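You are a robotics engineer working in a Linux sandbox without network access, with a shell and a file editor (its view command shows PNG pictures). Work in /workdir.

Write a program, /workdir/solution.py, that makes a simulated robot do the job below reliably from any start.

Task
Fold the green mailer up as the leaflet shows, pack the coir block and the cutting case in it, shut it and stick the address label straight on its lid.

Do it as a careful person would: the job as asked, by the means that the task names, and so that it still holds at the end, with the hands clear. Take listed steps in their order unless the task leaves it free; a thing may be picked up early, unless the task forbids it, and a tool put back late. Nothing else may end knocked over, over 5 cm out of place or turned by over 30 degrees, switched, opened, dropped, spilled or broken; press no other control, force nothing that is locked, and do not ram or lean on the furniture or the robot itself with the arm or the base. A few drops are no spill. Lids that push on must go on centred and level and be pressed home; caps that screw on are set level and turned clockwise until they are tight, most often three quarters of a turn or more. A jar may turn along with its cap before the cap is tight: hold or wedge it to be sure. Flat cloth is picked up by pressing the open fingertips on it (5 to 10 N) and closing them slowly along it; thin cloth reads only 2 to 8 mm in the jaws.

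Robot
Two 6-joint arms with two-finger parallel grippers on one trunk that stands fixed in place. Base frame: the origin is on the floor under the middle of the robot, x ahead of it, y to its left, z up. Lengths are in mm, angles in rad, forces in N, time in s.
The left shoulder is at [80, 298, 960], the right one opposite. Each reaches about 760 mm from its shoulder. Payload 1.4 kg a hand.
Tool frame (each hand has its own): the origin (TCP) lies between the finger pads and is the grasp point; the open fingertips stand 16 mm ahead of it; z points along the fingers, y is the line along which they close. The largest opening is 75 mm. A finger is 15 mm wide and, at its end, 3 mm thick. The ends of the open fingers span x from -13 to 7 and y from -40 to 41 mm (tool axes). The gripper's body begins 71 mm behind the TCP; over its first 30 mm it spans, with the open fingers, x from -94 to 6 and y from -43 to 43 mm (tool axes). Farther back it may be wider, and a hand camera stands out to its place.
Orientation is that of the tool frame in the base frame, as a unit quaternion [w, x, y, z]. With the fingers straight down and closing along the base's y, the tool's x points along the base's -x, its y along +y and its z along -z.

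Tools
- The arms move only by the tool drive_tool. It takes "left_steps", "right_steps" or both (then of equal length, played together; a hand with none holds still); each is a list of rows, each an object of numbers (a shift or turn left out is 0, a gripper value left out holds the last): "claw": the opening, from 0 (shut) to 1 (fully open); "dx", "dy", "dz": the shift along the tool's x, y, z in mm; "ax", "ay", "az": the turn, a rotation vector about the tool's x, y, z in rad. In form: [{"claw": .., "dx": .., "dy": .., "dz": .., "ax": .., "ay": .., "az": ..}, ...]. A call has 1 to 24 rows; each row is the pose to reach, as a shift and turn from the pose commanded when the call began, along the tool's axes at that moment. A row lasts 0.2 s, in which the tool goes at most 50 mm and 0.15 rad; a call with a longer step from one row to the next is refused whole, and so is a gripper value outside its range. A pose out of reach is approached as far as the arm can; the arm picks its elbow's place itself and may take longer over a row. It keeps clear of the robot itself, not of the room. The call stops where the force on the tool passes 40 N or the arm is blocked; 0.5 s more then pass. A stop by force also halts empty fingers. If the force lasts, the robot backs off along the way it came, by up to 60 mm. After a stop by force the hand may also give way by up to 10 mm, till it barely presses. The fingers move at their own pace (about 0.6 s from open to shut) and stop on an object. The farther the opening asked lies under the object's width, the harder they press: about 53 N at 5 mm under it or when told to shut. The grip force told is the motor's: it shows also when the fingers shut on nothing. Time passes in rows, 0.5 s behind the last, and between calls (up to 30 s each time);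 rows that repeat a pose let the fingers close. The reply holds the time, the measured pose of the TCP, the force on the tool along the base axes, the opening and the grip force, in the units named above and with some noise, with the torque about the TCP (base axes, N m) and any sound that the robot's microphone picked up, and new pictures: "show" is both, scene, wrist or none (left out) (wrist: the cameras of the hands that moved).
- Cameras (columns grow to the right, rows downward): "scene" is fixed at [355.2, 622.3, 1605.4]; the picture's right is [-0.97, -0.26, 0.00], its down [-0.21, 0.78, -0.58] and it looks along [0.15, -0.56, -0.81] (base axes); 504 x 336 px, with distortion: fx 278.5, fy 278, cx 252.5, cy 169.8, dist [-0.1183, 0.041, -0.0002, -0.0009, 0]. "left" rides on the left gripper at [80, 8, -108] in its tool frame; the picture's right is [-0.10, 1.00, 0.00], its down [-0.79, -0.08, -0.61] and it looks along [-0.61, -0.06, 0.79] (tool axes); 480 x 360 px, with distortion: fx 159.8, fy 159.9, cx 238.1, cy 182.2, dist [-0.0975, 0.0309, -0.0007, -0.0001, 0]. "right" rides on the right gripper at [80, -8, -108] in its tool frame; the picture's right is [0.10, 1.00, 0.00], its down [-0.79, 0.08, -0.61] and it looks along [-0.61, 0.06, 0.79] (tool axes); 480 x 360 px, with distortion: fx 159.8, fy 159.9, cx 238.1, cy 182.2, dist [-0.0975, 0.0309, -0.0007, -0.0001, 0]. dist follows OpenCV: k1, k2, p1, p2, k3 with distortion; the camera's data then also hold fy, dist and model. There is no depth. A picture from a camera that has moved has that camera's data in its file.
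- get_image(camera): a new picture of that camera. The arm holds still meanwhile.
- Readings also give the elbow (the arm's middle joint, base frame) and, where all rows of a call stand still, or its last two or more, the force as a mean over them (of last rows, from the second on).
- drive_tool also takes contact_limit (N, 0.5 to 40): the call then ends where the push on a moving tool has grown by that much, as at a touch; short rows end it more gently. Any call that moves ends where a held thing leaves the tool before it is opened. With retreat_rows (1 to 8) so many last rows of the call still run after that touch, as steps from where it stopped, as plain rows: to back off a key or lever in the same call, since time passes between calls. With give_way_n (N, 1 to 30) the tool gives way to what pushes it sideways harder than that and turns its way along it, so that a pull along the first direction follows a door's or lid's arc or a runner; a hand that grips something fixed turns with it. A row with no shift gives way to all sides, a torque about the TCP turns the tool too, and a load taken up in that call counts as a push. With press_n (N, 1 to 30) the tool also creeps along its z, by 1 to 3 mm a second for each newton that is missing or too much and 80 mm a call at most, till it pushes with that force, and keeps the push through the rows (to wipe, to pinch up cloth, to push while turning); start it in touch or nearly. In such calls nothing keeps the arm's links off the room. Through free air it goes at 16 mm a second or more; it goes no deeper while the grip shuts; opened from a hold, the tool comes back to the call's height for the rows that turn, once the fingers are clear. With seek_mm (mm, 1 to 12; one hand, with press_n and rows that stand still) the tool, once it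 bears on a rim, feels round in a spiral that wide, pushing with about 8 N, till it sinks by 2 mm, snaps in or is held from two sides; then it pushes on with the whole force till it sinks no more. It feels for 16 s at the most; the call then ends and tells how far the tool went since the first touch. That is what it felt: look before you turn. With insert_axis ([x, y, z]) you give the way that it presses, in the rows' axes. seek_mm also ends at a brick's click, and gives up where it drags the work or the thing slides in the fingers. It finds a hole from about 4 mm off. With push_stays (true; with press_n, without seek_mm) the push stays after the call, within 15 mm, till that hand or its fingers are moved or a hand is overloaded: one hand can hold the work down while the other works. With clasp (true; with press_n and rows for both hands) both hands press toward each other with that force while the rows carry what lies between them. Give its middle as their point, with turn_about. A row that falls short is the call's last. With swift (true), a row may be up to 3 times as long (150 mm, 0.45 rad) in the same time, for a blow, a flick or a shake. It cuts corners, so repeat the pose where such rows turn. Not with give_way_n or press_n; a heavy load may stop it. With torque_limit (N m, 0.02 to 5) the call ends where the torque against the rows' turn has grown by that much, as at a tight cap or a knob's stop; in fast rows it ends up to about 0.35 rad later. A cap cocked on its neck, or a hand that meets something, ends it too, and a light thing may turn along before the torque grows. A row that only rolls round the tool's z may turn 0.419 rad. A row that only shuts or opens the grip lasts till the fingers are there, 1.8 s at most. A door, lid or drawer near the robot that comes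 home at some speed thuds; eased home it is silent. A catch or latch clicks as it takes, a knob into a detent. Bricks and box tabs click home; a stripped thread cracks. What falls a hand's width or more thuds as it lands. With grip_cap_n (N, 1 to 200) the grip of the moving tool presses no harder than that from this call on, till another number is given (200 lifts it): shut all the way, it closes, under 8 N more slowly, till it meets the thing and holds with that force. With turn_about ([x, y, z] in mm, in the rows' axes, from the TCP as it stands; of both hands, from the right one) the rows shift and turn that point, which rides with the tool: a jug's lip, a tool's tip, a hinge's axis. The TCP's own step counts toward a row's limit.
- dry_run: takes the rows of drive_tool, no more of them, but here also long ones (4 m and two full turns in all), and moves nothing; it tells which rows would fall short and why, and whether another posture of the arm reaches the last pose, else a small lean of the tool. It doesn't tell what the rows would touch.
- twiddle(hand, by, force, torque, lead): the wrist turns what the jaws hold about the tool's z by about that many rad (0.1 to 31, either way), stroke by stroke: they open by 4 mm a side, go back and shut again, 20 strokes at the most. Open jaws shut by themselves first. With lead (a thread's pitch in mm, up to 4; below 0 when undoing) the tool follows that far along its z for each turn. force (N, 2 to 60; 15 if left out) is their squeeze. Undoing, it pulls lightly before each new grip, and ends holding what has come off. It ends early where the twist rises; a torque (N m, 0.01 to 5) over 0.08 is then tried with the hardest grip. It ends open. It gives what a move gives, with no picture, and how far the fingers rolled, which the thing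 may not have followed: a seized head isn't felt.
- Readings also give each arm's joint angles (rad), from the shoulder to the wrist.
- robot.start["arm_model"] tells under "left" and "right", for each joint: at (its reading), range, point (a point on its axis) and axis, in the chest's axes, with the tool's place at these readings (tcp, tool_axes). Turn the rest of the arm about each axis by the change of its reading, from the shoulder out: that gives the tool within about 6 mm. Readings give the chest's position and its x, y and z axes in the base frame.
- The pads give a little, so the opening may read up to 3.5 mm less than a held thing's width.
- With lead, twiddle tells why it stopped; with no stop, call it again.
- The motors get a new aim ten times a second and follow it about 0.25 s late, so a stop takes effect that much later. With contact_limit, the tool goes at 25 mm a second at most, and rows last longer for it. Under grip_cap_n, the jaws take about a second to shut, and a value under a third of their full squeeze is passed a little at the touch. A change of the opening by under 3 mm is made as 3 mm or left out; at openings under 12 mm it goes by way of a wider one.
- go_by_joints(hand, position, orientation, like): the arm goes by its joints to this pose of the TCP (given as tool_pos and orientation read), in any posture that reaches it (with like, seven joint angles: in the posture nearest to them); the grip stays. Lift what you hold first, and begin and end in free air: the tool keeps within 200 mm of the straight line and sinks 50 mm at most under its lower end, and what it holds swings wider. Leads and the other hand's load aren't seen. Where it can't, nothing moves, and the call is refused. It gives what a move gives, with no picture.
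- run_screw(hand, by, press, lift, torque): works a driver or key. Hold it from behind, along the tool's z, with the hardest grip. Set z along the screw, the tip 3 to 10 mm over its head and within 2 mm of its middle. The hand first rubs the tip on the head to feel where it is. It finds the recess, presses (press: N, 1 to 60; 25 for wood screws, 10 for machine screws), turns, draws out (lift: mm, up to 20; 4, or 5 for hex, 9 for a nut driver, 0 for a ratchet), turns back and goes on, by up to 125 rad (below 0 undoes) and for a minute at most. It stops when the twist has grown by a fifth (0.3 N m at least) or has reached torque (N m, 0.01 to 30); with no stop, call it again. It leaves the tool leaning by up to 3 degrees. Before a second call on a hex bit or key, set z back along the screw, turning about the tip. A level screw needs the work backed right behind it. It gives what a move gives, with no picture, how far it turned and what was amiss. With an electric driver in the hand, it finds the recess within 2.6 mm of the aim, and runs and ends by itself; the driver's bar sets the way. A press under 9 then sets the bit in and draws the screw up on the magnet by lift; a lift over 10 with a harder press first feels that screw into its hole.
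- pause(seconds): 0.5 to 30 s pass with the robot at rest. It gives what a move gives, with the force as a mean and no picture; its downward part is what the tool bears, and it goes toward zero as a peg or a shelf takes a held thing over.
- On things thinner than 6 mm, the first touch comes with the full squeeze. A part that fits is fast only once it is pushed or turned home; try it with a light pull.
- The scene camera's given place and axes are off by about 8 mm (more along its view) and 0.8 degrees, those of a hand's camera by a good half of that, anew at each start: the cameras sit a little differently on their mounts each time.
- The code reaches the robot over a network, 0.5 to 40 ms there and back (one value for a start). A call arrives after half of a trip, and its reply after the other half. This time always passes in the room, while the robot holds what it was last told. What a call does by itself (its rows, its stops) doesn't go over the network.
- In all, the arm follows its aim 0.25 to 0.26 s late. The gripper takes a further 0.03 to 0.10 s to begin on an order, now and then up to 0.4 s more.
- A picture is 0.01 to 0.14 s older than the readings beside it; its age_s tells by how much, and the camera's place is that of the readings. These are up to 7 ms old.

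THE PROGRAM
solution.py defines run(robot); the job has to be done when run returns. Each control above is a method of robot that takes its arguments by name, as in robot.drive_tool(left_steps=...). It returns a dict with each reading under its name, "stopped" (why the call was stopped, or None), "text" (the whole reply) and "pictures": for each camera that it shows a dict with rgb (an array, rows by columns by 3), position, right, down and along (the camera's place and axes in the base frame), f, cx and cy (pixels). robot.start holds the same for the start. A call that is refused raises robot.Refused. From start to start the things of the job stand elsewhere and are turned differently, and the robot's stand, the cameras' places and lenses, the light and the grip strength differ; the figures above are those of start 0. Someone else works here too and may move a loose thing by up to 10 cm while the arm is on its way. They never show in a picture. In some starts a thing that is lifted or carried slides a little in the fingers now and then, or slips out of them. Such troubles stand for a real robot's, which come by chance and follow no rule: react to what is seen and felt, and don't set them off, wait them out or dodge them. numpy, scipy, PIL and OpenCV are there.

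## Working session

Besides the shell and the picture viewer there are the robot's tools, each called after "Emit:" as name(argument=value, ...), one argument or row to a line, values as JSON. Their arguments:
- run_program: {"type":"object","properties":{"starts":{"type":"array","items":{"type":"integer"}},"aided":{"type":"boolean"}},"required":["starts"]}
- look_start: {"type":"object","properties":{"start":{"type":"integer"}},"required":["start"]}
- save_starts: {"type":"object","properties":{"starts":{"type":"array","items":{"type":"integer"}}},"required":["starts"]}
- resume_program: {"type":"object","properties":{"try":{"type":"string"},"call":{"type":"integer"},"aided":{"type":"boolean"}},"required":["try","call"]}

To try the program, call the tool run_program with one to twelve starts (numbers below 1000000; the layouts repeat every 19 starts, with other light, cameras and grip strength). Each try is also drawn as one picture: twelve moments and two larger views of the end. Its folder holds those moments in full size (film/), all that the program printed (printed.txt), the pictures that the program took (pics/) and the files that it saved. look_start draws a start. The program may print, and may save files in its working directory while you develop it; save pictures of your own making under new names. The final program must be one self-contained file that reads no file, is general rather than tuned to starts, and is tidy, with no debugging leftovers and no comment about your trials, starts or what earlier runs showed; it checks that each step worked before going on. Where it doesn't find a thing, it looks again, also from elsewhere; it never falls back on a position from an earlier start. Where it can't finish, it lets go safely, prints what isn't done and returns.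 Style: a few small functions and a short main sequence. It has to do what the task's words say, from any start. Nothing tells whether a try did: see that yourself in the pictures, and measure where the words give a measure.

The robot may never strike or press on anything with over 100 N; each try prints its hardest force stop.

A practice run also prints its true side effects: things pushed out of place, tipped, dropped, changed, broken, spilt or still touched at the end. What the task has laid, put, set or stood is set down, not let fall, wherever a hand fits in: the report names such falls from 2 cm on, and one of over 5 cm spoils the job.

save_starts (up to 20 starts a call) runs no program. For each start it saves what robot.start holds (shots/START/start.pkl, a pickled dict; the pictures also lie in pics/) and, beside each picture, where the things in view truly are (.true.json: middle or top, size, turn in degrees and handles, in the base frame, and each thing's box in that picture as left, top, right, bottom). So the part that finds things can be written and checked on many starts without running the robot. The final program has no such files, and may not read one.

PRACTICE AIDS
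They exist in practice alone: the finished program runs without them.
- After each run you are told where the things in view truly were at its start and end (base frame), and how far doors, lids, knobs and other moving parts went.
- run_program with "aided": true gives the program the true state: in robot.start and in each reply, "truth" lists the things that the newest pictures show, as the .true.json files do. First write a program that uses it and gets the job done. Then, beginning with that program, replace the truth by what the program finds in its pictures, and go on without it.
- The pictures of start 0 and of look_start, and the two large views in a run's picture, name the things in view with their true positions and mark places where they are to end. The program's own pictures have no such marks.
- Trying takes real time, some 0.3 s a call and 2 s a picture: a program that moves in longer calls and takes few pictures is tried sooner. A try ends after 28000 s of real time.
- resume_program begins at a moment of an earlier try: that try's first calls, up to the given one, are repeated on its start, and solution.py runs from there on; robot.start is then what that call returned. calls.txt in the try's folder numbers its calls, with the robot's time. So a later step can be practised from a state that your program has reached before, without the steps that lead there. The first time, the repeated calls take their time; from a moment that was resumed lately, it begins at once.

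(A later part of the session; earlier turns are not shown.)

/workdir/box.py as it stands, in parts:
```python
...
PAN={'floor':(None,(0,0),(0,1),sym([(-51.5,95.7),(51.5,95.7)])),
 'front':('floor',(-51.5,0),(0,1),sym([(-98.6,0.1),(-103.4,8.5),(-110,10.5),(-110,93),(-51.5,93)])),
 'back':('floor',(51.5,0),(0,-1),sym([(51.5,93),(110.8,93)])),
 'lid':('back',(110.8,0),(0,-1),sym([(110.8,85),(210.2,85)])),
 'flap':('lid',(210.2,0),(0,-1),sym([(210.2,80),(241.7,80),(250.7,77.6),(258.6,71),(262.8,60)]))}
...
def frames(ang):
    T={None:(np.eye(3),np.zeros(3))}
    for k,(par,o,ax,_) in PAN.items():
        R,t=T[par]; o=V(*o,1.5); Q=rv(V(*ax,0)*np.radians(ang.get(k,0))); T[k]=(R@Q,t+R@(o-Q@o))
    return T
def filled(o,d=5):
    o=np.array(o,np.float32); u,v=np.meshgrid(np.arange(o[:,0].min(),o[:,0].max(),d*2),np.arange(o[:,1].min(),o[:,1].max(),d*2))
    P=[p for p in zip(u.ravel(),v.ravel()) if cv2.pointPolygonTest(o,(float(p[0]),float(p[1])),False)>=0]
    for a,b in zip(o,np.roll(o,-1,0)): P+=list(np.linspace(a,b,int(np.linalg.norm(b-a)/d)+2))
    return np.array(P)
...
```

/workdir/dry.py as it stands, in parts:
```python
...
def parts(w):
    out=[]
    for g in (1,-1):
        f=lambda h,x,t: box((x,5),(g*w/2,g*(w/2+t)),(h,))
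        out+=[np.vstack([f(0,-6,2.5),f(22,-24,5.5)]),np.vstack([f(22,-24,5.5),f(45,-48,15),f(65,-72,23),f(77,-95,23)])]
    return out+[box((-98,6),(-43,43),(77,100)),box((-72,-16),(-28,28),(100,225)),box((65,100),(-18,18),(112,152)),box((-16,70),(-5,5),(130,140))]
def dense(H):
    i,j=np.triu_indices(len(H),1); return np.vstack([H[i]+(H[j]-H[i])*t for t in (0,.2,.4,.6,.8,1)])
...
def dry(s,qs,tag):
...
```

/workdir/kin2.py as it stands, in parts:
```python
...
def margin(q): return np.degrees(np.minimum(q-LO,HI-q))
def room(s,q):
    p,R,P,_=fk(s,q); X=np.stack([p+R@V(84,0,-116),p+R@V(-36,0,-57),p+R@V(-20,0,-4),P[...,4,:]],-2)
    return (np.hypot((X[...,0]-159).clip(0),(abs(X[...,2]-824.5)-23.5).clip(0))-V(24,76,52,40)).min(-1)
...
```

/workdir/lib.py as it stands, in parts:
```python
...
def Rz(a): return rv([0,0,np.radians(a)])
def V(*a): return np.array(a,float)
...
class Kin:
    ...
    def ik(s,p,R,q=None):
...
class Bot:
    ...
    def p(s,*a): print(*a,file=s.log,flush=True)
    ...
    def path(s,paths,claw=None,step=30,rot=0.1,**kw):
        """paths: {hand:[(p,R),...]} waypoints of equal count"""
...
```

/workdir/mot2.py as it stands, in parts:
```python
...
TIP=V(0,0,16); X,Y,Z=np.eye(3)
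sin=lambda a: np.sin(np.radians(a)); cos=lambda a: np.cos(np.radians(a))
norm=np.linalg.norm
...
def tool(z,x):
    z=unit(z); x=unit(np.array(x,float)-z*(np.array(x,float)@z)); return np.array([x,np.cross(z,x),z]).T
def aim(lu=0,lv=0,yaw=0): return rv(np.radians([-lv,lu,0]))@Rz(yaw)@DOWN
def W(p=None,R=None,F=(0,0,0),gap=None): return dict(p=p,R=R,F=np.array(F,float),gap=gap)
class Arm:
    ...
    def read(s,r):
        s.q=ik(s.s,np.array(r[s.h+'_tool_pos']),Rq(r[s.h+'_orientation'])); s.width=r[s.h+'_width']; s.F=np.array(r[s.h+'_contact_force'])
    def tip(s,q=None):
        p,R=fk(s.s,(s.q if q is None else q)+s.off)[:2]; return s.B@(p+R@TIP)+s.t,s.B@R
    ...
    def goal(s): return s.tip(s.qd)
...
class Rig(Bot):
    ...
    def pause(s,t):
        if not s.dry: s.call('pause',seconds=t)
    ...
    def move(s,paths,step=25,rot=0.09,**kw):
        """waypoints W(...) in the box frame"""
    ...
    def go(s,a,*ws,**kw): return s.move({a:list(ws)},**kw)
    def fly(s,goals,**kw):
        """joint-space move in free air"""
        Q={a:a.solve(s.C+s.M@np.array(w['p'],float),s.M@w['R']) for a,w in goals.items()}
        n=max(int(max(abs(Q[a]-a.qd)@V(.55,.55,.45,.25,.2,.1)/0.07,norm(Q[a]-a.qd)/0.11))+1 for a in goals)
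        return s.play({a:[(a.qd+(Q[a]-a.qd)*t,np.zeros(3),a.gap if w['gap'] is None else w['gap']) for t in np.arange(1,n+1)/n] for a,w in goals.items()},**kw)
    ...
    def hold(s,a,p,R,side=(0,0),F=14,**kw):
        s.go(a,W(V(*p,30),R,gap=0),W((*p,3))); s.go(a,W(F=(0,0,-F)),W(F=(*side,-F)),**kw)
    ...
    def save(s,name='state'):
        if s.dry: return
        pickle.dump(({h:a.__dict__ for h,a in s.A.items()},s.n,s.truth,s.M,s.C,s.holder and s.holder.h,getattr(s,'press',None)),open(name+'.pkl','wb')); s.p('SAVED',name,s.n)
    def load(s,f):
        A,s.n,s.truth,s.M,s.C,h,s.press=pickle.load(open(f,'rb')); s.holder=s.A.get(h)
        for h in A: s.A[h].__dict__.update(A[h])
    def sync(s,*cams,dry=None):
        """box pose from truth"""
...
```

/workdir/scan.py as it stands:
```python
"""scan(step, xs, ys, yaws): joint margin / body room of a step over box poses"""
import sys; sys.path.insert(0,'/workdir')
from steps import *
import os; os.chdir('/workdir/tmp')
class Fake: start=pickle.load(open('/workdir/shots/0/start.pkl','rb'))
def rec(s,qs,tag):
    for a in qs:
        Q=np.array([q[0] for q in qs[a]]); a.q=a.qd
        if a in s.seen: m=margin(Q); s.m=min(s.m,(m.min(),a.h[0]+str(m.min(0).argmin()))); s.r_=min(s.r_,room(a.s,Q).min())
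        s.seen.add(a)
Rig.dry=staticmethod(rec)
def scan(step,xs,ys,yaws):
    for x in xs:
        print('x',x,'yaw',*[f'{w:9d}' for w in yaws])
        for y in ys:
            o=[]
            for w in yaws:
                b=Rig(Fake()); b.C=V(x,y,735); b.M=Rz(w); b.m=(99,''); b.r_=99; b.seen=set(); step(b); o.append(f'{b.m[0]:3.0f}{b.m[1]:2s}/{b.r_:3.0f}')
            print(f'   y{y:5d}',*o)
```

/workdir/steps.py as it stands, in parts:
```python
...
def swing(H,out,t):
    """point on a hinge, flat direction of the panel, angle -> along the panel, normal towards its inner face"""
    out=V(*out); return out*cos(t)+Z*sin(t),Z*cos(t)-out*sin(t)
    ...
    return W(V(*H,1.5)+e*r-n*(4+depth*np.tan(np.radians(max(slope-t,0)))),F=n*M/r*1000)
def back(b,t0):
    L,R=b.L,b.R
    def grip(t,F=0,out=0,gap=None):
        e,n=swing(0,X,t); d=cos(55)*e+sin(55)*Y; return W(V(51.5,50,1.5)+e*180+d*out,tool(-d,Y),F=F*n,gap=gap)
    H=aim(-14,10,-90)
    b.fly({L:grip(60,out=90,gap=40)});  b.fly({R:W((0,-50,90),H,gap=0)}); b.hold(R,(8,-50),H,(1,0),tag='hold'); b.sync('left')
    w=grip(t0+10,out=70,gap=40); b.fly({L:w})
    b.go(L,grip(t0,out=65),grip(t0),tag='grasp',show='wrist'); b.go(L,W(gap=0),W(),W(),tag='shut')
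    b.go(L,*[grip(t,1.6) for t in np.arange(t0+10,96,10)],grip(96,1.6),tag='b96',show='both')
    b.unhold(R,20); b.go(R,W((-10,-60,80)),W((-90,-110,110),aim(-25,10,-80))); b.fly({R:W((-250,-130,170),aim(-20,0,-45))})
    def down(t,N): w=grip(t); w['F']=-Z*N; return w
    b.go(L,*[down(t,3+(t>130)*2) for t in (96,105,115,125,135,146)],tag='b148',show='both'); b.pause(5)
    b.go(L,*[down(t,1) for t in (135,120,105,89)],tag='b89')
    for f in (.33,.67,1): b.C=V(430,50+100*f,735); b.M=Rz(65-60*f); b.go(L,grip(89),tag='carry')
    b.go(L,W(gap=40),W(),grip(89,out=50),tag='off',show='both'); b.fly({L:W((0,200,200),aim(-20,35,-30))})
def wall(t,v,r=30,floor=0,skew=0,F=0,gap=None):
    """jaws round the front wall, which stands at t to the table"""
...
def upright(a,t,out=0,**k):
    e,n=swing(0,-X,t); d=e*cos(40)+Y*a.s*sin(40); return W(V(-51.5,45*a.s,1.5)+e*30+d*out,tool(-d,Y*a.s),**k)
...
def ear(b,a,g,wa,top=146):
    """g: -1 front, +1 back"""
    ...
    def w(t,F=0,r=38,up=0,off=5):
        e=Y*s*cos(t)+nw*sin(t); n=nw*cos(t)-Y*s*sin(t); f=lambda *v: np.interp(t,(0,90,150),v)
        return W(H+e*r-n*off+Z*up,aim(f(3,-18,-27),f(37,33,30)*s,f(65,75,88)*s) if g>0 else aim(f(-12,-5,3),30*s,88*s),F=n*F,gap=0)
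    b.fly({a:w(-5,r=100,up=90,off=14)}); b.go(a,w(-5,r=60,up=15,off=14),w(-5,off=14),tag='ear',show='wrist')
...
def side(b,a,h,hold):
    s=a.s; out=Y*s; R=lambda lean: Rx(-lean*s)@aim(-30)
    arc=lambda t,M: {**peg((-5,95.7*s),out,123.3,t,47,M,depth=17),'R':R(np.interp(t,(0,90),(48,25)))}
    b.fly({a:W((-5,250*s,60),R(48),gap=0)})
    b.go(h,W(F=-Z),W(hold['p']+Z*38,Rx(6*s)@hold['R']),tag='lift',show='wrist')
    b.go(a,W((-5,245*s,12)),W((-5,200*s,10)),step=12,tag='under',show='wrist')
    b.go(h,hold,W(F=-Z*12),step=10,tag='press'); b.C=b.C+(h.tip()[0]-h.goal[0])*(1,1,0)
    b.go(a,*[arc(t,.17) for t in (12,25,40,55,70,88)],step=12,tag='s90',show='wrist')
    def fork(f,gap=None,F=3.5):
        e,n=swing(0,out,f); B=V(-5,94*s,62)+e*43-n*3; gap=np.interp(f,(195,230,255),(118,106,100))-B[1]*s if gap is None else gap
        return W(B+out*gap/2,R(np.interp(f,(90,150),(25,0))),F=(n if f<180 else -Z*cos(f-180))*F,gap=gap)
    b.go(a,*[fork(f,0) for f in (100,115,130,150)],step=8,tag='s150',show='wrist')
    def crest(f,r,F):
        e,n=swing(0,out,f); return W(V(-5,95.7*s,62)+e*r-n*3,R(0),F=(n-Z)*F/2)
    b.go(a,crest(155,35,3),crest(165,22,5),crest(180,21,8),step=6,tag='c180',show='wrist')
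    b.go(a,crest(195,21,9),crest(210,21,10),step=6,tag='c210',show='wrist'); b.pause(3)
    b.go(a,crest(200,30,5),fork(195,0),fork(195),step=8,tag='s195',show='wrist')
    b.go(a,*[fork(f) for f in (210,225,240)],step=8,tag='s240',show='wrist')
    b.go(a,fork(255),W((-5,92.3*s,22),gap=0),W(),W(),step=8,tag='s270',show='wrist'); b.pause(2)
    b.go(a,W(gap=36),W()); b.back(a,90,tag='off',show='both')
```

```bash
cd /workdir && python3 - <<'E'
s=open('steps.py').read()
s=s.replace('''def back(b,t0):
    L,R=b.L,b.R
    def grip(t,F=0,out=0,gap=None):
        e,n=swing(0,X,t); d=cos(55)*e+sin(55)*Y; return W(V(51.5,50,1.5)+e*180+d*out,tool(-d,Y),F=F*n,gap=gap)
''','''def grip(t,F=0,out=0,gap=None,N=0):
    e,n=swing(0,X,t); d=cos(55)*e+sin(55)*Y; return W(V(51.5,50,1.5)+e*180+d*out,tool(-d,Y),F=F*n-N*e,gap=gap)
def back(b,t0):
    L,R=b.L,b.R
''')
s=s.replace("""tag='b148',show='both'); b.pause(5)""","""tag='b148',show='wrist'); b.pause(8)""")
s=s.replace("""    b.go(L,W(gap=40),W(),grip(89,out=50),tag='off',show='both'); b.fly({L:W((0,200,200),aim(-20,35,-30))})
""","")
s=s.replace("""W(hold['p']+Z*38,Rx(6*s)@hold['R'])""","""W(Rx(9*s)@(hold['p']+Y*s*100)-Y*s*100+Z*16,Rx(9*s)@hold['R'])""")
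s=s.replace("b.go(h,hold,W(F=-Z*12),step=10,tag='press'); b.C=b.C+(h.tip()[0]-h.goal[0])*(1,1,0)","b.go(h,hold,W(F=-Z*8),step=10,tag='press'); b.sync(a.h)")
a=s.index("    def crest("); z=s.index("    b.go(a,*[fork(f) for f in (210")
s=s[:a]+"    b.go(a,fork(155,30),fork(160),fork(180),fork(195),step=8,tag='s195',show='wrist')\n"+s[z:]
s+='''def seat(b,a):
    """push the front wall upright"""
    w=lambda t,up=0,**k: W(V(-51.5,55*a.s,1.5+up)+swing(0,-X,t)[0]*40-swing(0,-X,t)[1]*5,aim(-30,20*a.s,-90*a.s),**k)
    b.fly({a:w(50,70,gap=0)}); b.go(a,w(55),w(91,F=X*1.5),step=8,tag='seat',show='wrist'); b.go(a,w(60),w(60,70),step=10,tag='seat',show='wrist')
'''
open('steps.py','w').write(s)
E
cat > solution.py <<'E'
import sys
sys.path.insert(0,'/workdir')
from steps import *
def run(robot):
    b=Rig(robot); b.load('/workdir/runs/033_start0/s4.pkl')
    back(b,19); b.go(b.L,grip(82),grip(82,N=7),tag='hold'); b.sync('right'); b.save('s5')
    b.ang=dict(front=82,back=82); b.skip=('Rbear','Rfear','flap')
    ear(b,b.R,1,82); ear(b,b.R,-1,82); seat(b,b.R); b.go(b.L,grip(88,N=5)); b.sync('right'); b.save('s7')
    b.ang=dict(front=82,back=88,Rbear=85,Rfear=85); b.skip=('flap',)
    side(b,b.R,b.L,grip(88)); b.save('s8')
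E
./dry.py | tail -n +8
```

```text
b96      gap   44 | l [ 33  50 181] low 51 mar 11(j4)
         gap   36 | r [  8 -50  23] low 65 mar 47(j2)
         gap   33 | r [ -90 -110  110] low 104 mar 44(j3)
         gap  128 | r [-250 -130  170] low 167 mar 35(j3)
b148     gap   96 | l [-98  50 102] low 77 mar 24(j4) BODY 14
b89      gap   93 | l [ 55  50 181] low 86 mar 27(j4) BODY 17
carry    gap  205 | l [ 55  50 181] low 163 mar 33(j2)
carry    gap  225 | l [ 55  50 181] low 163 mar 37(j4)
carry    gap  276 | l [ 55  50 181] low 163 mar 25(j3)
hold     gap  315 | l [ 77  50 180] low 160 mar 11(j3)
         gap  147 | r [  76 -191  102] low 99 mar 27(j3)
ear      gap  119 | r [  71 -129   13] low 10 mar 31(j3) near 10 cam/Rwing
e50      gap  110 | r [  28 -121   19] low 11 mar 23(j5) near 11 cam/Rwing
e90      gap  117 | r [ 16 -97  21] low 20 mar 13(j5)
etop     gap   84 | r [ 28 -64  19] low 13 mar -3(j5) near 12 plate/front
eoff     gap   91 | r [  23 -138   90] low 15 mar 0(j5) near 12 plate/front
         gap  120 | r [ -76 -191  102] low 94 mar 9(j5)
ear      gap  148 | r [ -71 -129   13] low 21 mar -0(j5)
e50      gap  119 | r [ -28 -121   19] low 22 mar 0(j5)
e90      gap  100 | r [-16 -97  21] low 31 mar 1(j5)
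etop     gap   82 | r [-28 -64  19] low 35 mar -1(j5) near 14 fin-/front
eoff     gap   84 | r [ -23 -138   90] low 34 mar -1(j5)
         gap   79 | r [-81 -55  99] low 102 mar 12(j5)
seat     gap   87 | r [-56 -55  42] low 71 mar 67(j2) near -3 tip-/front
seat     gap   84 | r [-76 -55 104] low 73 mar 68(j2) near 1 tip-/front
         gap   84 | l [ 58  50 181] low 161 mar 17(j3) near 11 tip-/lid
         gap   77 | r [  -5 -250   60] low 61 mar 45(j2) near 10 tip+/Rfear
lift     gap  247 | l [ 58  79 203] low 162 mar 7(j3) near 12 tip-/lid
under    gap  285 | r [  -5 -200   10] low 21 mar 45(j2)
press    gap  250 | l [ 58  50 181] low 162 mar 12(j3) near 12 tip+/lid
s90      gap  126 | r [  -5 -103  108] low 23 mar 48(j2)
s150     gap   58 | r [ -5 -58  86] low 133 mar 49(j3)
s195     gap   63 | r [ -5 -85  54] low 101 mar 51(j3) near 14 plate/lid
s240     gap   77 | r [ -5 -87  26] low 73 mar 60(j3) near 6 tip-/Rbear
s270     gap   94 | r [ -5 -92  22] low 68 mar 65(j2) near -5 fin-/Rfear
         gap   96 | r [ -5 -92  22] low 69 mar 66(j2) near 3 tip-/Rbear
off      gap   89 | r [-50 -92 100] low 69 mar 56(j3) near 9 fin+/Rwing
```

```bash
cd /workdir && sed -i 's/b.M=Rz(65-60\*f)/b.M=Rz(65-47*f)/; s/f(65,75,88)\*s/f(65,75,85)*s/; s/30\*s,88\*s)/30*s,80*s)/' steps.py && ./dry.py | tail -n +15 | awk '/mar (-|[0-9]\()|near|BODY/'
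```

```text
         gap  163 | r [  -5 -188   92] low 89 mar -33(j2)
ear      gap  138 | r [  10 -134   15] low 12 mar -27(j2)
e50      gap  108 | r [  28 -121   19] low 12 mar -20(j2) near 13 plate/Rwing
etop     gap   92 | r [ 28 -64  19] low 14 mar 14(j5) near 12 plate/front
eoff     gap   98 | r [  23 -138   90] low 16 mar 16(j5) near 11 plate/front
etop     gap   93 | r [-28 -64  19] low 34 mar 24(j5) near 15 fin-/front
         gap   83 | r [-81 -55  99] low 102 mar 37(j5) near 14 tip-/front
seat     gap  101 | r [-56 -55  42] low 71 mar 61(j5) near -3 tip-/front
seat     gap   92 | r [-76 -55 104] low 73 mar 61(j5) near 1 tip-/front
         gap   90 | l [ 58  50 181] low 161 mar 31(j4) near 11 tip-/lid
         gap   82 | r [  -5 -250   60] low 66 mar 41(j4) near 12 tip-/front
lift     gap  247 | l [ 58  79 203] low 162 mar 21(j4) near 12 tip-/lid
press    gap  250 | l [ 58  50 181] low 162 mar 24(j4) near 12 tip+/lid
s195     gap   63 | r [ -5 -85  54] low 101 mar 54(j2) near 14 plate/lid
s240     gap   77 | r [ -5 -87  26] low 73 mar 61(j2) near 6 tip-/Rbear
s270     gap   94 | r [ -5 -92  22] low 68 mar 64(j2) near -5 fin-/Rfear
         gap   96 | r [ -5 -92  22] low 69 mar 64(j2) near 3 fin-/Rfear
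off      gap   89 | r [-50 -92 100] low 69 mar 62(j3) near 9 fin+/Rwing
```

Emit:
resume_program(
  try="033_start0",
  call=51,
  aided=true,
)

```text
start 0: the program crashed; ended at 150 s after 20 calls; force stops 0; side effects: swap box flap is still touched; picture: runs/042_start0/film.png
truly, at the start (base frame, mm): green mailer middle [463.0, 121.0, 736.0], turned -82.0 degrees; coir block middle [461.0, 426.0, 743.0], turned -86.0 degrees; green mailer inside top [467.0, 121.0, 738.0], turned -82.0 degrees; cutting case middle [566.0, 416.0, 743.0], turned 76.0 degrees; address label middle [530.0, -239.0, 810.0], turned -115.0 degrees; green mailer right front ear middle [399.0, -3.0, 736.0], turned to -0.0 degrees (shut 90.0, open 0.0); green mailer front wall middle [383.0, 110.0, 736.0], turned to 0.0 degrees (shut 90.0, open 0.0); green mailer right outer wall middle [480.0, -3.0, 736.0], turned to -0.0 degrees (shut 90.0, open 0.0); green mailer left front ear middle [369.0, 224.0, 736.0], turned to -0.0 degrees (shut 90.0, open 0.0); green mailer right wall top middle [484.0, -36.0, 736.0], turned to -0.0 degrees (shut 90.0, open 0.0); green mailer right inner wall middle [488.0, -68.0, 736.0], turned to -0.0 degrees (shut 90.0, open 0.0); green mailer left wall top middle [442.0, 278.0, 736.0], turned to -0.0 degrees (shut 90.0, open 0.0); green mailer left inner wall middle [438.0, 310.0, 736.0], turned to -0.0 degrees (shut 90.0, open 0.0); green mailer left outer wall middle [446.0, 245.0, 736.0], turned to -0.0 degrees (shut 90.0, open 0.0); green mailer right back ear middle [557.0, 18.0, 736.0], turned to 0.0 degrees (shut 90.0, open 0.0); green mailer left back ear middle [527.0, 245.0, 736.0], turned to 0.0 degrees (shut 90.0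, open 0.0)
truly, at the end (base frame, mm): green mailer middle [425.0, 151.0, 737.0], turned -72.0 degrees; coir block middle [461.0, 426.0, 743.0], turned -86.0 degrees; green mailer inside top [429.0, 152.0, 739.0], turned -72.0 degrees; cutting case middle [566.0, 416.0, 743.0], turned 76.0 degrees; address label middle [530.0, -239.0, 810.0], turned -115.0 degrees; green mailer tuck flap middle [501.0, 174.0, 920.0], turned to 0.3 degrees (shut 90.0, open 0.0); green mailer left lid wing middle [458.0, 272.0, 846.0], turned to 1.3 degrees (shut 90.0, open 0.0); green mailer lid middle [491.0, 171.0, 845.0], turned to 1.2 degrees (shut 90.0, open 0.0); green mailer left back ear middle [444.0, 278.0, 766.0], turned to -1.1 degrees (shut 90.0, open 0.0); green mailer back wall middle [479.0, 168.0, 766.0], turned to 80.4 degrees (shut 90.0, open 0.0); green mailer right lid wing middle [523.0, 71.0, 844.0], turned to 0.5 degrees (shut 90.0, open 0.0); label feeder middle [573.0, -259.0, 772.0], turned -115.0 degrees; green mailer left outer wall middle [386.0, 270.0, 738.0], turned to -0.0 degrees (shut 90.0, open 0.0); green mailer left front ear middle [334.0, 242.0, 766.0], turned to -8.1 degrees (shut 90.0, open 0.0); green mailer front wall middle [373.0, 134.0, 766.0], turned to 83.1 degrees (shut 90.0, open 0.0); green mailer left wall top middle [376.0, 302.0, 738.0], turned to -0.9 degrees (shut 90.0, open 0.0)
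truly, parts that move: green mailer right front ear turns from 90 (shut) to 0 (open) degrees: -0 at the start, -8.1 to -0 on the way, -8.1 at the end; green mailer front wall turns from 90 (shut) to 0 (open) degrees: 0 at the start, 0 to 83.2 on the way, 83.1 at the end; green mailer right outer wall turns from 90 (shut) to 0 (open) degrees: -0 at the start, -0 to 0.7 on the way, 0.4 at the end; green mailer left front ear turns from 90 (shut) to 0 (open) degrees: -0 at the start, -8.1 to -0 on the way, -8.1 at the end; green mailer right wall top turns from 90 (shut) to 0 (open) degrees: -0 at the start, -0 to -0 on the way, 0 at the end; green mailer right inner wall turns from 90 (shut) to 0 (open) degrees: -0 at the start, -0 to -0 on the way, -0 at the end; green mailer left wall top turns from 90 (shut) to 0 (open) degrees: -0 at the start, -0.9 to -0 on the way, -0.9 at the end; green mailer left inner wall turns from 90 (shut) to 0 (open) degrees: -0 at the start, -1.3 to -0 on the way, -1.3 at the end
Traceback (most recent call last):
  File "solution.py", line 8, in run
    ear(b,b.R,1,82); ear(b,b.R,-1,82); seat(b,b.R); b.go(b.L,grip(88,N=5)); b.sync('right'); b.save('s7')
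    ~~~^^^^^^^^^^^^
  File "/workdir/steps.py", line 72, in ear
    b.fly({a:w(-5,r=100,up=90,off=14)}); b.go(a,w(-5,r=60,up=15,off=14),w(-5,off=14),tag='ear',show='wrist')
    ~~~~~^^^^^^^^^^^^^^^^^^^^^^^^^^^^^^
  File "/workdir/mot2.py", line 104, in fly
    Q={a:a.solve(s.C+s.M@np.array(w['p'],float),s.M@w['R']) for a,w in goals.items()}
         ~~~~~~~^^^^^^^^^^^^^^^^^^^^^^^^^^^^^^^^^^^^^^^^^^^
  File "/workdir/mot2.py", line 25, in solve
    if margin(q).min()<0 and not Rig.dry: raise RuntimeError(f'{s.h} cannot reach {p} {q*57.3}')
                                          ^^^^^^^^^^^^^^^^^^^^^^^^^^^^^^^^^^^^^^^^^^^^^^^^^^^^^^
RuntimeError: right cannot reach [556.3  -6.8 837.2] [ 16.5  96.  -27.7 114.2 -38.3  59.6]
```

```bash
cd /workdir && ./ll | tail -n +9 && ./sheet.py last right 5 0.55 85
```

```text
 tuck flap:4 back:85 front:83 Rfront ear:-8 lid:8 | box [428 61 737] 66.0 tilt 0
64 b148 l [-98 50 102] d [-5 -1 -3] f [0.5 0.5 -4.5] w 2.0
 tuck flap:-5 lid:14 Lfront ear:-8 front:83 back:137 | box [430 61 737] 64.0 tilt 0
66 b89 l [55 50 181] d [1 0 0] f [-0.3 0.2 -1.2] w 2.0
67 carry l [55 50 181] d [1 -1 0] f [-0.2 0.5 0.4] w 2.0
68 carry l [55 50 181] d [1 -1 -1] f [-0. 0.6 0.5] w 2.0
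69 carry l [55 50 181] d [0 1 -1] f [0. -0.1 -0. ] w 2.0
70 hold l [77 50 180] d [-2 2 -5] f [-0.8 0.2 -6.1] w 2.0
71 pic right back:80 Lfront ear:-8 front:83 | box [425 151 737] 18.0 tilt 0
sync [424.9 151. 735. ] 18.1
SAVED s5 71
/workdir/runs/042_start0 1
```

```bash
cd /workdir && cat > tmp/s2.py <<'E'
import sys; sys.path.insert(0,'/workdir')
from scan import *
def st(b):
    b.fly({b.L:grip(82)}); b.go(b.L,grip(82)); b.fly({b.R:W((0,-200,100),aim(-20,-20))}); ear(b,b.R,1,82); ear(b,b.R,-1,82)
scan(st,(350,390,430),(-40,20,80,140),(-15,0,15,30))
E
python3 tmp/s2.py
```

```text
x 350 yaw       -15         0        15        30
   y  -40  -7r5/-25  12r5/ 34   8r3/ 92 -26r3/ 99
   y   20 -17r5/-25   2r5/ 34  15r3/ 92 -23r3/ 99
   y   80 -28r5/-25  -6r5/ 34  11r5/ 92 -26r2/ 99
   y  140 -35r5/-25 -12r5/ 34   4r5/ 92 -33r2/ 99
x 390 yaw       -15         0        15        30
   y  -40  -4r5/ 13  13r5/ 74 -14r3/ 99 -42r2/ 99
   y   20 -13r5/ 13   4r5/ 74  -8r3/ 99 -42r2/ 99
   y   80 -21r5/ 13  -3r5/ 74  -4r3/ 99 -46r2/ 99
   y  140 -29r5/ 13  -9r5/ 74  -6r2/ 99 -53r2/ 99
x 430 yaw       -15         0        15        30
   y  -40 -18l2/ 53  15r5/ 99 -24r2/ 99 -63r2/ 99
   y   20 -20l3/ 53   6r5/ 99 -21r2/ 99 -64r2/ 99
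   y   80 -28l3/ 53  -0r5/ 99 -22r2/ 99 -67r2/ 99
   y  140 -37l3/ 53  -6r5/ 99 -25r2/ 99 -74r2/ 99
```

```bash
cd /workdir && python3 - <<'E'
import json,glob,numpy as np
for n in range(19):
    T={}
    for f in glob.glob(f'shots/{n}/pics/*.true.json'):
        d=json.load(open(f)); d=d if isinstance(d,list) else d.get('things',d)
        for t in d: T[t['name']]=t
    g=lambda k: (str(np.array(T[k].get('centre',T[k].get('middle',T[k].get('top')))[:2]).astype(int))+f" {T[k].get('yaw',0):.0f}") if k in T else '-'
    print(n,'box',g('green mailer'),'| label',g('address label'),'| feeder',g('label feeder'),'| coir',g('coir block'),'| case',g('cutting case'))
print(T['address label'],T['cutting case'],T['coir block'])
E
```

```text
0 box [463 121] -82 | label [ 530 -239] -115 | feeder - | coir [461 426] -86 | case [566 416] 76
1 box [459 185] -107 | label [ 519 -181] -115 | feeder - | coir [328 377] 101 | case [597 492] -92
2 box [387  83] -36 | label [ 283 -281] -100 | feeder - | coir [473 383] -163 | case [344 350] -178
3 box [493  11] -86 | label [ 489 -334] -73 | feeder [ 535 -320] -73 | coir [382 246] 113 | case [548 414] -24
4 box [491 171] -161 | label [ 378 -250] -98 | feeder [ 426 -257] -98 | coir [415 470] 130 | case [574 413] 163
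5 box [384 103] -84 | label [ 350 -298] -76 | feeder [ 397 -287] -76 | coir [635 342] -144 | case [537 347] 96
6 box [459  78] -75 | label [ 423 -266] -103 | feeder [ 470 -277] -103 | coir [420 384] 107 | case [588 373] -63
7 box [480  72] -80 | label [ 472 -315] -74 | feeder [ 519 -302] -74 | coir [536 462] 24 | case [569 329] 177
8 box [422 158] -81 | label [ 529 -189] -125 | feeder - | coir [365 491] 52 | case [599 391] 122
9 box [451 -16] -31 | label [ 329 -313] -102 | feeder [ 376 -323] -102 | coir [349 460] 127 | case [415 337] 20
10 box [379  11] -122 | label [ 463 -340] -95 | feeder [ 511 -344] -95 | coir [319 303] 48 | case [476 376] 69
11 box [405  69] -94 | label [ 457 -289] -53 | feeder - | coir [408 389] 51 | case [583 403] 32
12 box [511   2] 100 | label [ 502 -316] -115 | feeder - | coir [403 390] -118 | case [617 352] 128
13 box [500  85] 61 | label [ 433 -247] -113 | feeder - | coir [432 473] 22 | case [640 396] 90
14 box [436 -30] -145 | label [ 434 -366] -96 | feeder - | coir [404 190] 94 | case [535 277] 58
15 box [359  78] -86 | label [ 342 -303] -108 | feeder [ 387 -318] -108 | coir [344 369] 162 | case [474 422] -11
16 box [471  53] -121 | label [ 543 -332] -60 | feeder - | coir [455 328] 13 | case [596 289] -45
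17 box [429 -65] -75 | label [ 409 -416] -103 | feeder [ 456 -427] -103 | coir [443 331] 31 | case [530 200] -46
18 box [359 109] -92 | label [ 438 -247] -93 | feeder - | coir [431 440] 115 | case [594 414] -154
{'name': 'address label', 'centre': [438.0, -247.0, 810.0], 'size': [100.0, 70.0, 0.0], 'yaw': -93.0, 'tilt': 0, 'foot_top_z': [810.0, 811.0], 'box': [10, 183, 66, 203]} {'name': 'cutting case', 'centre': [594.0, 414.0, 743.0], 'size': [120.0, 48.0, 17.0], 'yaw': -154.0, 'tilt': 0, 'foot_top_z': [735.0, 752.0], 'box': [254, 179, 279, 211]} {'name': 'coir block', 'centre': [431.0, 440.0, 743.0], 'size': [90.0, 50.0, 17.0], 'yaw': 115.0, 'tilt': 0, 'foot_top_z': [735.0, 752.0], 'box': [259, 130, 301, 165]}
```

```bash
cd /workdir && python3 - <<'E'
s=open('steps.py').read()
s=s.replace("""    b.go(L,*[down(t,3+(t>130)*2) for t in (96,105,115,125,135,146)],tag='b148',show='wrist'); b.pause(8)
""","""    b.go(L,*[down(t,3+(t>130)*2) for t in (96,105,115,125,135,142)],tag='b148',show='wrist')
    e,n=swing(0,X,140); at=V(51.5,-50,1.5)+e*50-n*3
    b.fly({R:W(at+V(-30,-20,130),aim(-10,-15,-45))}); b.go(R,W(at+12*Z),W(at),tag='on',show='wrist')
    for t,N in((146,8),(150,14),(153,20)):
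        e,n=swing(0,X,t-3); b.move({L:[down(t,3)],R:[W(V(51.5,-50,1.5)+e*50-n*3,F=(-.3*N,0,-N))]},tag='press',show='wrist')
    b.pause(8); b.go(R,W(),W(at+V(-30,-20,130)),tag='up',show='wrist'); b.fly({R:W((-250,-130,170),aim(-20,0,-45))})
""")
s=s.replace("aim(f(3,-18,-27),f(37,33,30)*s","aim(f(-18,-22,-27),f(37,33,30)*s")
s=s.replace("aim(f(-12,-5,3),30*s,80*s)","aim(f(-20,-12,-5),30*s,80*s)")
open('steps.py','w').write(s)
E
cat > solution.py <<'E'
import sys
sys.path.insert(0,'/workdir')
from steps import *
def run(robot):
    b=Rig(robot); b.load('/workdir/runs/033_start0/s4.pkl')
    back(b,19); b.go(b.L,W(gap=40),W(),grip(89,out=50),tag='off',show='wrist'); b.fly({b.L:W((0,200,200),aim(-20,35,-30))}); b.sync('left','right'); b.save('s5')
E
./dry.py | tail -n +11
cat > tmp/s2.py <<'E'
import sys; sys.path.insert(0,'/workdir')
from scan import *
def st(b):
    b.fly({b.L:upright(b.L,82)}); b.go(b.L,upright(b.L,82)); b.fly({b.R:W((0,-200,100),aim(-20,-20))}); ear(b,b.R,1,82); ear(b,b.R,-1,82)
scan(st,(410,455),(20,80,140,180),(-10,0,10,20,30))
E
python3 tmp/s2.py
```

```text
         gap  128 | r [-250 -130  170] low 167 mar 35(j3)
b148     gap   93 | l [-90  50 112] low 87 mar 27(j4) BODY 17
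         gap   24 | r [-79 -28 140] low 194 mar -33(j2)
on       gap   12 | r [-37 -20  30] low 84 mar -26(j2)
press    gap    9 | l [-98  50 102] low 77 mar 24(j4) BODY 14 | r [-36 -21  29] low 83 mar -25(j2)
press    gap    9 | l [-104   50   92] low 67 mar 21(j4) BODY 12 | r [-36 -22  26] low 81 mar -24(j2)
press    gap   10 | l [-109   50   83] low 59 mar 19(j4) BODY -1 | r [-36 -23  25] low 79 mar -23(j2)
up       gap   26 | r [-79 -28 140] low 79 mar -33(j2)
         gap   34 | r [-250 -130  170] low 199 mar -29(j2)
b89      gap   96 | l [ 55  50 181] low 70 mar 22(j4) BODY 13
carry    gap  206 | l [ 55  50 181] low 163 mar 33(j2)
carry    gap  221 | l [ 55  50 181] low 163 mar 39(j2)
carry    gap  253 | l [ 55  50 181] low 163 mar 32(j4)
off      gap  301 | l [ 55  91 210] low 163 mar 31(j4)
         gap  300 | l [  0 200 200] low 195 mar 32(j4)
x 410 yaw       -10         0        10        20        30
   y   20  -6r5/ 44   5r5/ 86  16r5/ 98  27r5/ 90 -14r2/ 76
   y   80 -13r5/ 44  -2r5/ 86   9r5/ 98  20r5/ 90 -15r2/ 76
   y  140 -20r5/ 44  -7r5/ 86   3r5/ 98  14r5/ 90 -19r2/ 76
   y  180 -24r5/ 44 -11r5/ 86  -0r5/ 98  10r5/ 90 -24r2/ 76
x 455 yaw       -10         0        10        20        30
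   y   20  -3r5/ 89   8r5/ 99  18r5/ 99  -8r2/ 99 -36r2/ 99
   y   80 -10r5/ 89   1r5/ 99  11r5/ 99  -7r2/ 99 -37r2/ 99
   y  140 -15r5/ 89  -5r5/ 99   6r5/ 99 -10r2/ 99 -41r2/ 99
   y  180 -19r5/ 89  -8r5/ 99   2r5/ 99 -14r2/ 99 -45r2/ 99
```

```bash
cd /workdir && cat > opt.py <<'E'
"""offline: best hand orientations along a tip path (grid + dynamic programming)"""
import sys; sys.path.insert(0,'/workdir')
from steps import *
import box as BX
from dry import parts,dense
FILL={k:BX.filled(p[3],7) for k,p in BX.PAN.items()}
def cloud(ang,skip=()):
    T=BX.frames(ang); P=np.vstack([np.c_[o,np.full(len(o),1.5)]@T[k][0].T+T[k][1] for k,o in FILL.items() if k not in skip]); return P[P[:,2]>5]
def handcloud(w,gap=0):
    P=np.vstack([dense(H) for H in parts(gap)]+[dense(np.array([(x,y,z) for x in(-72,-16) for y in(-35,35) for z in(-150,-240)],float))]); P=np.unique((P/14).round(),axis=0)*14
    return w['p']+(P-TIP)@w['R'].T
def sdf(P,gap):
    x,y,h=P[...,0],abs(P[...,1]),-P[...,2]; yy=y-gap/2; mx=lambda *a: np.maximum.reduce(a)
    T=np.interp(h,[0,22,45,65],[2.5,5.5,15,23]); F=np.interp(h,[0,22,45,65,77],[6,24,48,72,95])
    d=mx(-yy if gap>8 else -h,(yy-T)*.95,x-5,(-F-x)*.72,-h,h-77)
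    for o in (mx(x-6,-98-x,y-43,77-h,h-100),mx(np.hypot(x+44,y)-32,100-h,h-235),mx(x-100,65-x,y-18,112-h,h-152),mx(x-70,-16-x,y-6,128-h,h-142)): d=np.minimum(d,o)
    return d
VERT=np.vstack(parts(0)[1:2]+parts(0)[3:])-TIP
G=np.array([(u,v,w) for u in range(-70,41,10) for v in range(-70,71,10) for w in range(-180,180,15) if np.hypot(u,v)<=81],float)
RG=np.array([aim(*g) for g in G]); QG=Rot.from_matrix(RG).as_quat()
def clear(p,gap,cl,other=None,ok=None):
    """score (mm) of each grid orientation against the box, the table and the other hand"""
    out=np.full(len(G),-99.); idx=np.arange(len(G)) if ok is None else np.flatnonzero(ok)
    low=(p[2]+RG[idx,2]@VERT.T).min(1)+np.minimum(0,0)
    cl=cl-p; cl=cl[(norm(cl,axis=1)<270)&(norm(cl,axis=1)>12)].astype(np.float32); bonus=(20-.4*norm(cl,axis=1)).clip(0)-1.5
    if other is not None: o=(other-p).astype(np.float32); o=o[norm(o,axis=1)<290]; cl=np.vstack([cl,o]); bonus=np.r_[bonus,np.full(len(o),-8)]
    for i in range(0,len(idx),200):
        k=idx[i:i+200]; out[k]=np.minimum((sdf(cl@RG[k].astype(np.float32),gap)+bonus).min(1),low[i:i+200]+6)
    return out
def reach(s,p,poses,D=None):
    out=np.full(len(G),99.)
    for x,y,yaw in poses:
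        M=Rz(yaw); R=M@RG; q=ik(s,V(x,y,735)+M@p-R@TIP,R); out=np.minimum(out,np.minimum(margin(q).min(1),room(s,q)*.6))
        if D:
            Pv=(M@p)+np.einsum('gij,vj->gvi',R,VERT); out=np.minimum(out,np.maximum(Pv[...,1]+D,Pv[...,2]-80).min(1)+10)
    return out
def best(S,turn=22,cap=30):
    near=abs(QG@QG.T)>cos(turn/2); val=np.minimum(S[0],cap); tot=val.copy(); back=[]
    for s_ in S[1:]:
        key=val*100+tot/len(S); j=np.where(near,key[None],-1e9).argmax(1); back.append(j); val=np.minimum(val[j],s_); tot=tot[j]+np.minimum(s_,cap)
    k=(val*100+tot/len(S)).argmax(); path=[k]
    for j in back[::-1]: path.append(j[path[-1]])
    return val[k],path[::-1]
def solve(s,pts,sets,other=None,D=None,ok=None,turn=22,show=9):
    """pts: [(p,gap,cloud)], sets: {name:[poses]}"""
    Rs={n:[reach(s,p[0],P,D) for p in pts] for n,P in sets.items()}
    Cs=[clear(p[0],p[1],p[2],other,(np.max([R[i] for R in Rs.values()],0)>0)&(True if ok is None else ok(i))) for i,p in enumerate(pts)]
    res=sorted([(*best([np.minimum(c,r) for c,r in zip(Cs,R)],turn),n) for n,R in Rs.items()],key=lambda t:-t[0])
    for v,path,n in res[:show]: print(n,f'{v:.0f}',*[f'({G[k][0]:.0f},{G[k][1]:.0f},{G[k][2]:.0f}):{Cs[i][k]:.0f}/{Rs[n][i][k]:.0f}' for i,k in enumerate(path)])
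E
cat > tmp/o1.py <<'E'
import sys; sys.path.insert(0,'/workdir')
from opt import *
class A: pass
def earpts(s,g,ang):
    ew,nw=swing(0,X*g,82); H=V(51.5*g,92.4*s,1.5)+ew*13; out=[]; nm=('L' if s>0 else 'R')+('b' if g>0 else 'f')+'ear'
    for t in (0,30,60,90,120,146):
        e=Y*s*cos(t)+nw*sin(t); n=nw*cos(t)-Y*s*sin(t); out.append((H+e*38-n*6,0,cloud({**ang,nm:t+3})))
    return out
h=A(); h.s=1
sets={w:[(x,y,w) for x in(410,455) for y in (60,170)] for w in range(-40,41,10)}
ang=dict(front=84,back=84,Lfear=85,Lbear=85)
print('R back');solve(-1,earpts(-1,1,ang),sets,handcloud(upright(h,82)),D=300)
print('R front');solve(-1,earpts(-1,-1,{**ang,'Rbear':85}),sets,handcloud(upright(h,82)),D=300)
for w in sets: print(w,min(min(margin(q).min(),room(1,q)*.6) for x,y,_ in sets[w] for u in [upright(h,82)] for q in [ik(1,V(x,y,735)+Rz(w)@(u['p']-u['R']@TIP),Rz(w)@u['R'])]).round())
E
time python3 tmp/o1.py
```

```text
R back
-40 12 (10,-60,15):16/24 (-10,-50,0):16/21 (-30,-40,-15):17/16 (-40,-40,0):18/20 (-40,-20,0):12/21 (-50,-10,0):13/13
-30 12 (20,-50,30):16/38 (0,-60,15):18/30 (-20,-50,0):16/24 (-40,-40,0):18/25 (-40,-20,0):12/36 (-50,-10,0):13/32
-20 12 (10,-60,15):16/30 (-10,-60,0):18/33 (-30,-50,0):18/21 (-40,-40,0):18/28 (-40,-20,0):12/40 (-50,0,0):14/35
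-10 12 (10,-60,15):16/26 (-10,-60,0):18/34 (-30,-50,0):18/31 (-40,-40,0):18/30 (-40,-20,0):12/47 (-50,0,0):14/42
0 12 (0,-60,15):15/26 (-10,-60,0):18/32 (-30,-50,0):18/44 (-40,-40,0):18/37 (-40,-20,0):12/49 (-50,0,0):14/48
10 12 (-10,-60,0):13/25 (-10,-60,0):18/28 (-30,-50,0):18/43 (-40,-40,0):18/46 (-40,-20,0):12/53 (-50,0,0):14/55
20 10 (-50,-40,-45):10/19 (-30,-50,-30):14/36 (-20,-50,-15):19/36 (-40,-40,-15):19/50 (-40,-30,0):12/58 (-50,-10,0):13/55
30 10 (-50,-40,-45):10/21 (-40,-50,-30):14/22 (-40,-50,-30):18/24 (-40,-40,-15):19/43 (-40,-30,0):12/56 (-50,-10,0):13/58
40 10 (-40,-20,-75):10/12 (-50,-30,-60):10/40 (-50,-40,-45):17/24 (-40,-30,-30):15/37 (-40,-20,-15):12/43 (-50,-20,0):10/55
R front
-30 12 (-10,-50,105):14/13 (-10,-50,120):17/16 (0,-50,105):12/26 (10,-50,90):14/36 (0,-50,75):12/37 (0,-50,75):13/40
-20 12 (-20,-40,105):17/21 (-10,-50,120):17/19 (0,-50,105):12/29 (10,-50,90):14/43 (0,-50,75):12/42 (0,-50,75):13/43
-10 12 (-30,-30,105):19/23 (-20,-50,105):15/12 (0,-50,105):12/19 (10,-50,90):14/34 (0,-50,75):12/50 (0,-50,75):13/50
0 11 (-30,-30,120):18/23 (-10,-40,135):19/17 (-10,-50,120):14/14 (0,-50,105):12/30 (0,-50,90):11/44 (0,-50,75):13/44
10 11 (-20,-60,0):11/26 (-10,-60,15):13/15 (-10,-50,30):14/24 (-20,-50,45):12/38 (-10,-50,60):11/43 (0,-50,75):13/40
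20 11 (-20,-50,0):11/15 (-20,-50,15):12/12 (-20,-50,30):14/18 (-20,-40,45):12/37 (-10,-50,60):11/39 (0,-50,75):13/33
-40 10 (-20,-20,120):12/10 (-10,-30,135):17/15 (0,-40,135):11/27 (0,-50,120):12/29 (10,-50,105):11/35 (10,-40,90):10/49
30 9 (-50,10,-90):20/22 (-50,-10,-75):19/36 (-40,-30,-60):19/47 (-20,-40,-45):19/33 (-20,-40,-45):16/36 (-20,-50,-30):9/35
40 7 (-50,10,-90):20/33 (-60,-10,-75):21/32 (-50,-30,-60):20/41 (-30,-40,-45):19/23 (-30,-40,-45):14/30 (-30,-60,-30):7/19
-40 -26.0
-30 -15.0
-20 -2.0
-10 12.0
0 28.0
10 29.0
20 23.0
30 18.0
40 17.0
real	0m22.723s
user	0m22.582s
sys	0m2.479s
```

```bash
cd /workdir && sed -i 's/bonus=(20-.4\*norm(cl,axis=1)).clip(0)-1.5/bonus=(34-.6*norm(cl,axis=1)).clip(0)-1.5/' opt.py && python3 - <<'E'
s=open('/workdir/tmp/o1.py').read()
s=s.replace("range(-40,41,10)","range(-10,41,10)").replace(",D=300)",",D=300,ok=lambda i:(G[:,2]<=-45)&(G[:,2]>=-120),show=4)")
s=s[:s.index("for w in sets: print")]
s+='''print('R front out');solve(-1,earpts(-1,-1,{**ang,'Rbear':85}),sets,handcloud(upright(h,82)),D=300,show=4)
h.s=-1; sets={w:[(x,y,w) for x in(410,455) for y in (60,170)] for w in range(-30,41,10)}; ang=dict(front=84,back=84)
print('L back');solve(1,earpts(1,1,ang),sets,handcloud(upright(h,82)),ok=lambda i:(G[:,2]>=45),show=4)
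print('L front');solve(1,earpts(1,-1,{**ang,'Lbear':85}),sets,handcloud(upright(h,82)),show=4)
for w in sets: print(w,min(min(margin(q).min(),room(-1,q)*.6) for x,y,_ in sets[w] for u in [upright(h,82)] for q in [ik(-1,V(x,y,735)+Rz(w)@(u['p']-u['R']@TIP),Rz(w)@u['R'])]).round())
'''
open('/workdir/tmp/o1.py','w').write(s)
E
time python3 tmp/o1.py
```

```text
R back
30 11 (-40,-30,-60):18/39 (-30,-30,-75):19/34 (-20,-20,-90):19/23 (-20,-10,-90):14/20 (-20,-20,-90):11/19 (-20,-20,-90):13/17
-10 9 (-30,-40,-45):20/26 (-40,-40,-45):23/22 (-40,-30,-45):24/24 (-20,-40,-45):20/21 (-30,-50,-45):10/18 (-30,-50,-45):9/18
0 9 (-30,-40,-45):20/35 (-40,-40,-45):23/34 (-40,-40,-45):26/31 (-20,-40,-45):20/31 (-20,-40,-60):10/15 (-30,-50,-45):9/26
10 9 (-30,-40,-45):20/45 (-40,-40,-45):23/43 (-40,-40,-45):26/42 (-20,-40,-45):20/42 (-20,-40,-60):10/26 (-30,-50,-45):9/28
R front
20 11 (-40,-20,-60):27/28 (-30,-30,-60):27/35 (-20,-30,-75):26/26 (-10,-30,-75):26/27 (0,-30,-75):18/19 (0,-40,-90):11/11
10 11 (-30,-30,-60):27/27 (-40,-30,-45):29/31 (-20,-40,-45):28/43 (-10,-30,-60):25/30 (0,-30,-60):19/30 (0,-20,-75):11/12
0 10 (-30,-30,-45):25/25 (-30,-30,-45):29/29 (-30,-40,-45):28/30 (-20,-40,-45):26/29 (-10,-40,-45):21/29 (0,-40,-60):10/14
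-10 10 (-10,-30,-45):18/17 (0,-30,-45):21/22 (0,-30,-45):24/22 (-10,-40,-45):25/18 (-30,-40,-45):18/17 (-10,-40,-45):10/15
R front out
-10 14 (-30,-20,105):23/28 (-30,-40,105):18/21 (-10,-50,105):19/19 (0,-50,90):18/35 (0,-50,90):18/47 (0,-50,75):14/50
0 14 (-40,-30,75):17/22 (-40,-30,60):16/26 (-20,-40,60):16/28 (-10,-50,75):18/31 (0,-50,90):18/44 (0,-50,75):14/44
10 14 (-40,-30,15):15/28 (-30,-40,30):18/26 (-30,-40,45):18/27 (-20,-40,60):16/36 (-10,-50,75):17/43 (0,-50,75):14/40
20 14 (-40,-30,15):15/27 (-40,-30,30):17/21 (-30,-40,45):18/17 (-20,-40,60):16/33 (-10,-50,75):17/39 (0,-50,75):14/33
L back
-30 11 (-40,30,60):18/39 (-30,30,75):19/38 (-20,30,75):19/25 (-20,10,75):14/55 (-20,20,90):11/46 (-20,20,90):13/44
-20 11 (-40,30,60):18/41 (-30,30,75):19/46 (-20,30,75):19/43 (-20,10,75):14/51 (-20,20,90):11/36 (-20,20,90):13/34
-10 11 (-40,30,60):18/44 (-30,30,75):19/47 (-20,30,75):19/49 (-20,10,75):14/41 (-20,20,90):11/25 (-20,20,90):13/23
0 11 (-40,30,60):18/40 (-30,30,75):19/37 (-20,30,75):19/38 (-20,10,75):14/30 (-20,20,90):11/14 (-20,20,90):13/12
L front
-20 16 (-40,20,75):28/32 (-20,30,75):24/47 (-10,30,90):25/34 (0,30,105):22/23 (0,30,105):19/27 (10,20,105):16/23
-30 15 (-40,20,75):28/44 (-20,30,75):24/31 (-20,30,90):25/34 (-10,30,105):21/25 (0,20,105):17/25 (10,10,105):15/20
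-10 14 (-10,50,-15):18/28 (-20,50,-30):16/35 (-20,40,-45):18/43 (-20,40,-60):16/39 (-10,50,-75):17/17 (0,50,-75):14/17
0 14 (0,60,-30):19/21 (-20,50,-30):16/34 (-20,40,-45):18/37 (-20,40,-60):16/37 (-10,50,-75):17/32 (0,50,-75):14/31
-30 46.0
-20 48.0
-10 49.0
0 51.0
10 55.0
20 41.0
30 26.0
40 11.0
real	0m33.466s
user	0m34.364s
sys	0m3.588s
```

```bash
cd /workdir && cat > tmp/o2.py <<'E'
import sys; sys.path.insert(0,'/workdir')
from opt import *
sets={(x,y,w):[(x,y,w)] for x in(430,455) for y in (50,120) for w in (55,65)}
e,n=swing(0,X,145)
for v in(-50,-75):
    print(v); solve(-1,[(V(51.5,v,1.5)+e*50-n*4,0,cloud(dict(front=83,back=143,lid=8)))],sets,handcloud(grip(146)),show=8,ok=lambda i:np.hypot(G[:,0],G[:,1])<35)
E
python3 tmp/o2.py
```

```text
-50
(430, 50, 55) 25 (0,20,-105):25/26
(430, 50, 65) 25 (0,20,-105):25/30
(455, 50, 55) 24 (-10,0,75):24/29
(455, 50, 65) 22 (-10,10,60):22/34
(430, 120, 55) 19 (-10,20,-105):19/25
(430, 120, 65) 19 (-10,20,-105):19/24
(455, 120, 55) 16 (-20,0,60):16/17
(455, 120, 65) 15 (-20,0,75):15/24
-75
(430, 50, 55) 25 (0,20,-105):26/25
(430, 50, 65) 24 (-10,0,60):24/27
(455, 50, 55) 21 (-10,10,75):21/28
(455, 50, 65) 21 (-10,10,60):21/26
(430, 120, 55) 19 (-10,20,-105):19/23
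(430, 120, 65) 16 (-20,0,60):16/22
(455, 120, 55) 16 (-20,0,75):16/24
(455, 120, 65) 15 (-10,30,-120):15/24
```

```bash
cd /workdir && python3 - <<'E'
s=open('steps.py').read()
s=s.replace("aim(-10,-15,-45))}); b.go(R,W(at+12*Z)","aim(-15,5,65))}); b.go(R,W(at+12*Z)").replace("V(51.5,-50,1.5)+e*50","V(51.5,-60,1.5)+e*50")
s=s.replace("b.move({L:[down(t,3)],","b.move({L:[down(146,2)],")
s=s.replace("aim(f(-18,-22,-27),f(37,33,30)*s,f(65,75,85)*s) if g>0 else aim(f(-20,-12,-5),30*s,80*s)","aim(f(-35,-22,-21),f(32,32,22)*s,f(55,68,80)*s) if g>0 else aim(f(-35,-12,0),f(25,30,28)*s,f(60,70,75)*s)")
open('steps.py','w').write(s)
E
./dry.py | tail -n +12
```

```text
b148     gap   93 | l [-90  50 112] low 87 mar 27(j4) BODY 17
         gap   71 | r [-15 -80 166] low 228 mar 28(j3)
on       gap   30 | r [ 15 -60  36] low 98 mar 28(j5)
press    gap   31 | l [-98  50 102] low 77 mar 24(j4) BODY 14 | r [ 13 -60  34] low 96 mar 31(j5)
press    gap   35 | l [-98  50 102] low 77 mar 24(j4) BODY 14 | r [ 11 -60  31] low 94 mar 31(j5)
press    gap   33 | l [-98  50 102] low 77 mar 24(j4) BODY 14 | r [ 10 -60  29] low 91 mar 31(j5)
up       gap   33 | r [-15 -80 166] low 91 mar 28(j3)
         gap   86 | r [-250 -130  170] low 228 mar 28(j3)
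b89      gap   93 | l [ 55  50 181] low 86 mar 27(j4) BODY 17
carry    gap  206 | l [ 55  50 181] low 163 mar 33(j2)
carry    gap  221 | l [ 55  50 181] low 163 mar 39(j2)
carry    gap  253 | l [ 55  50 181] low 163 mar 32(j4)
off      gap  301 | l [ 55  91 210] low 163 mar 31(j4)
         gap  300 | l [  0 200 200] low 195 mar 32(j4)
```

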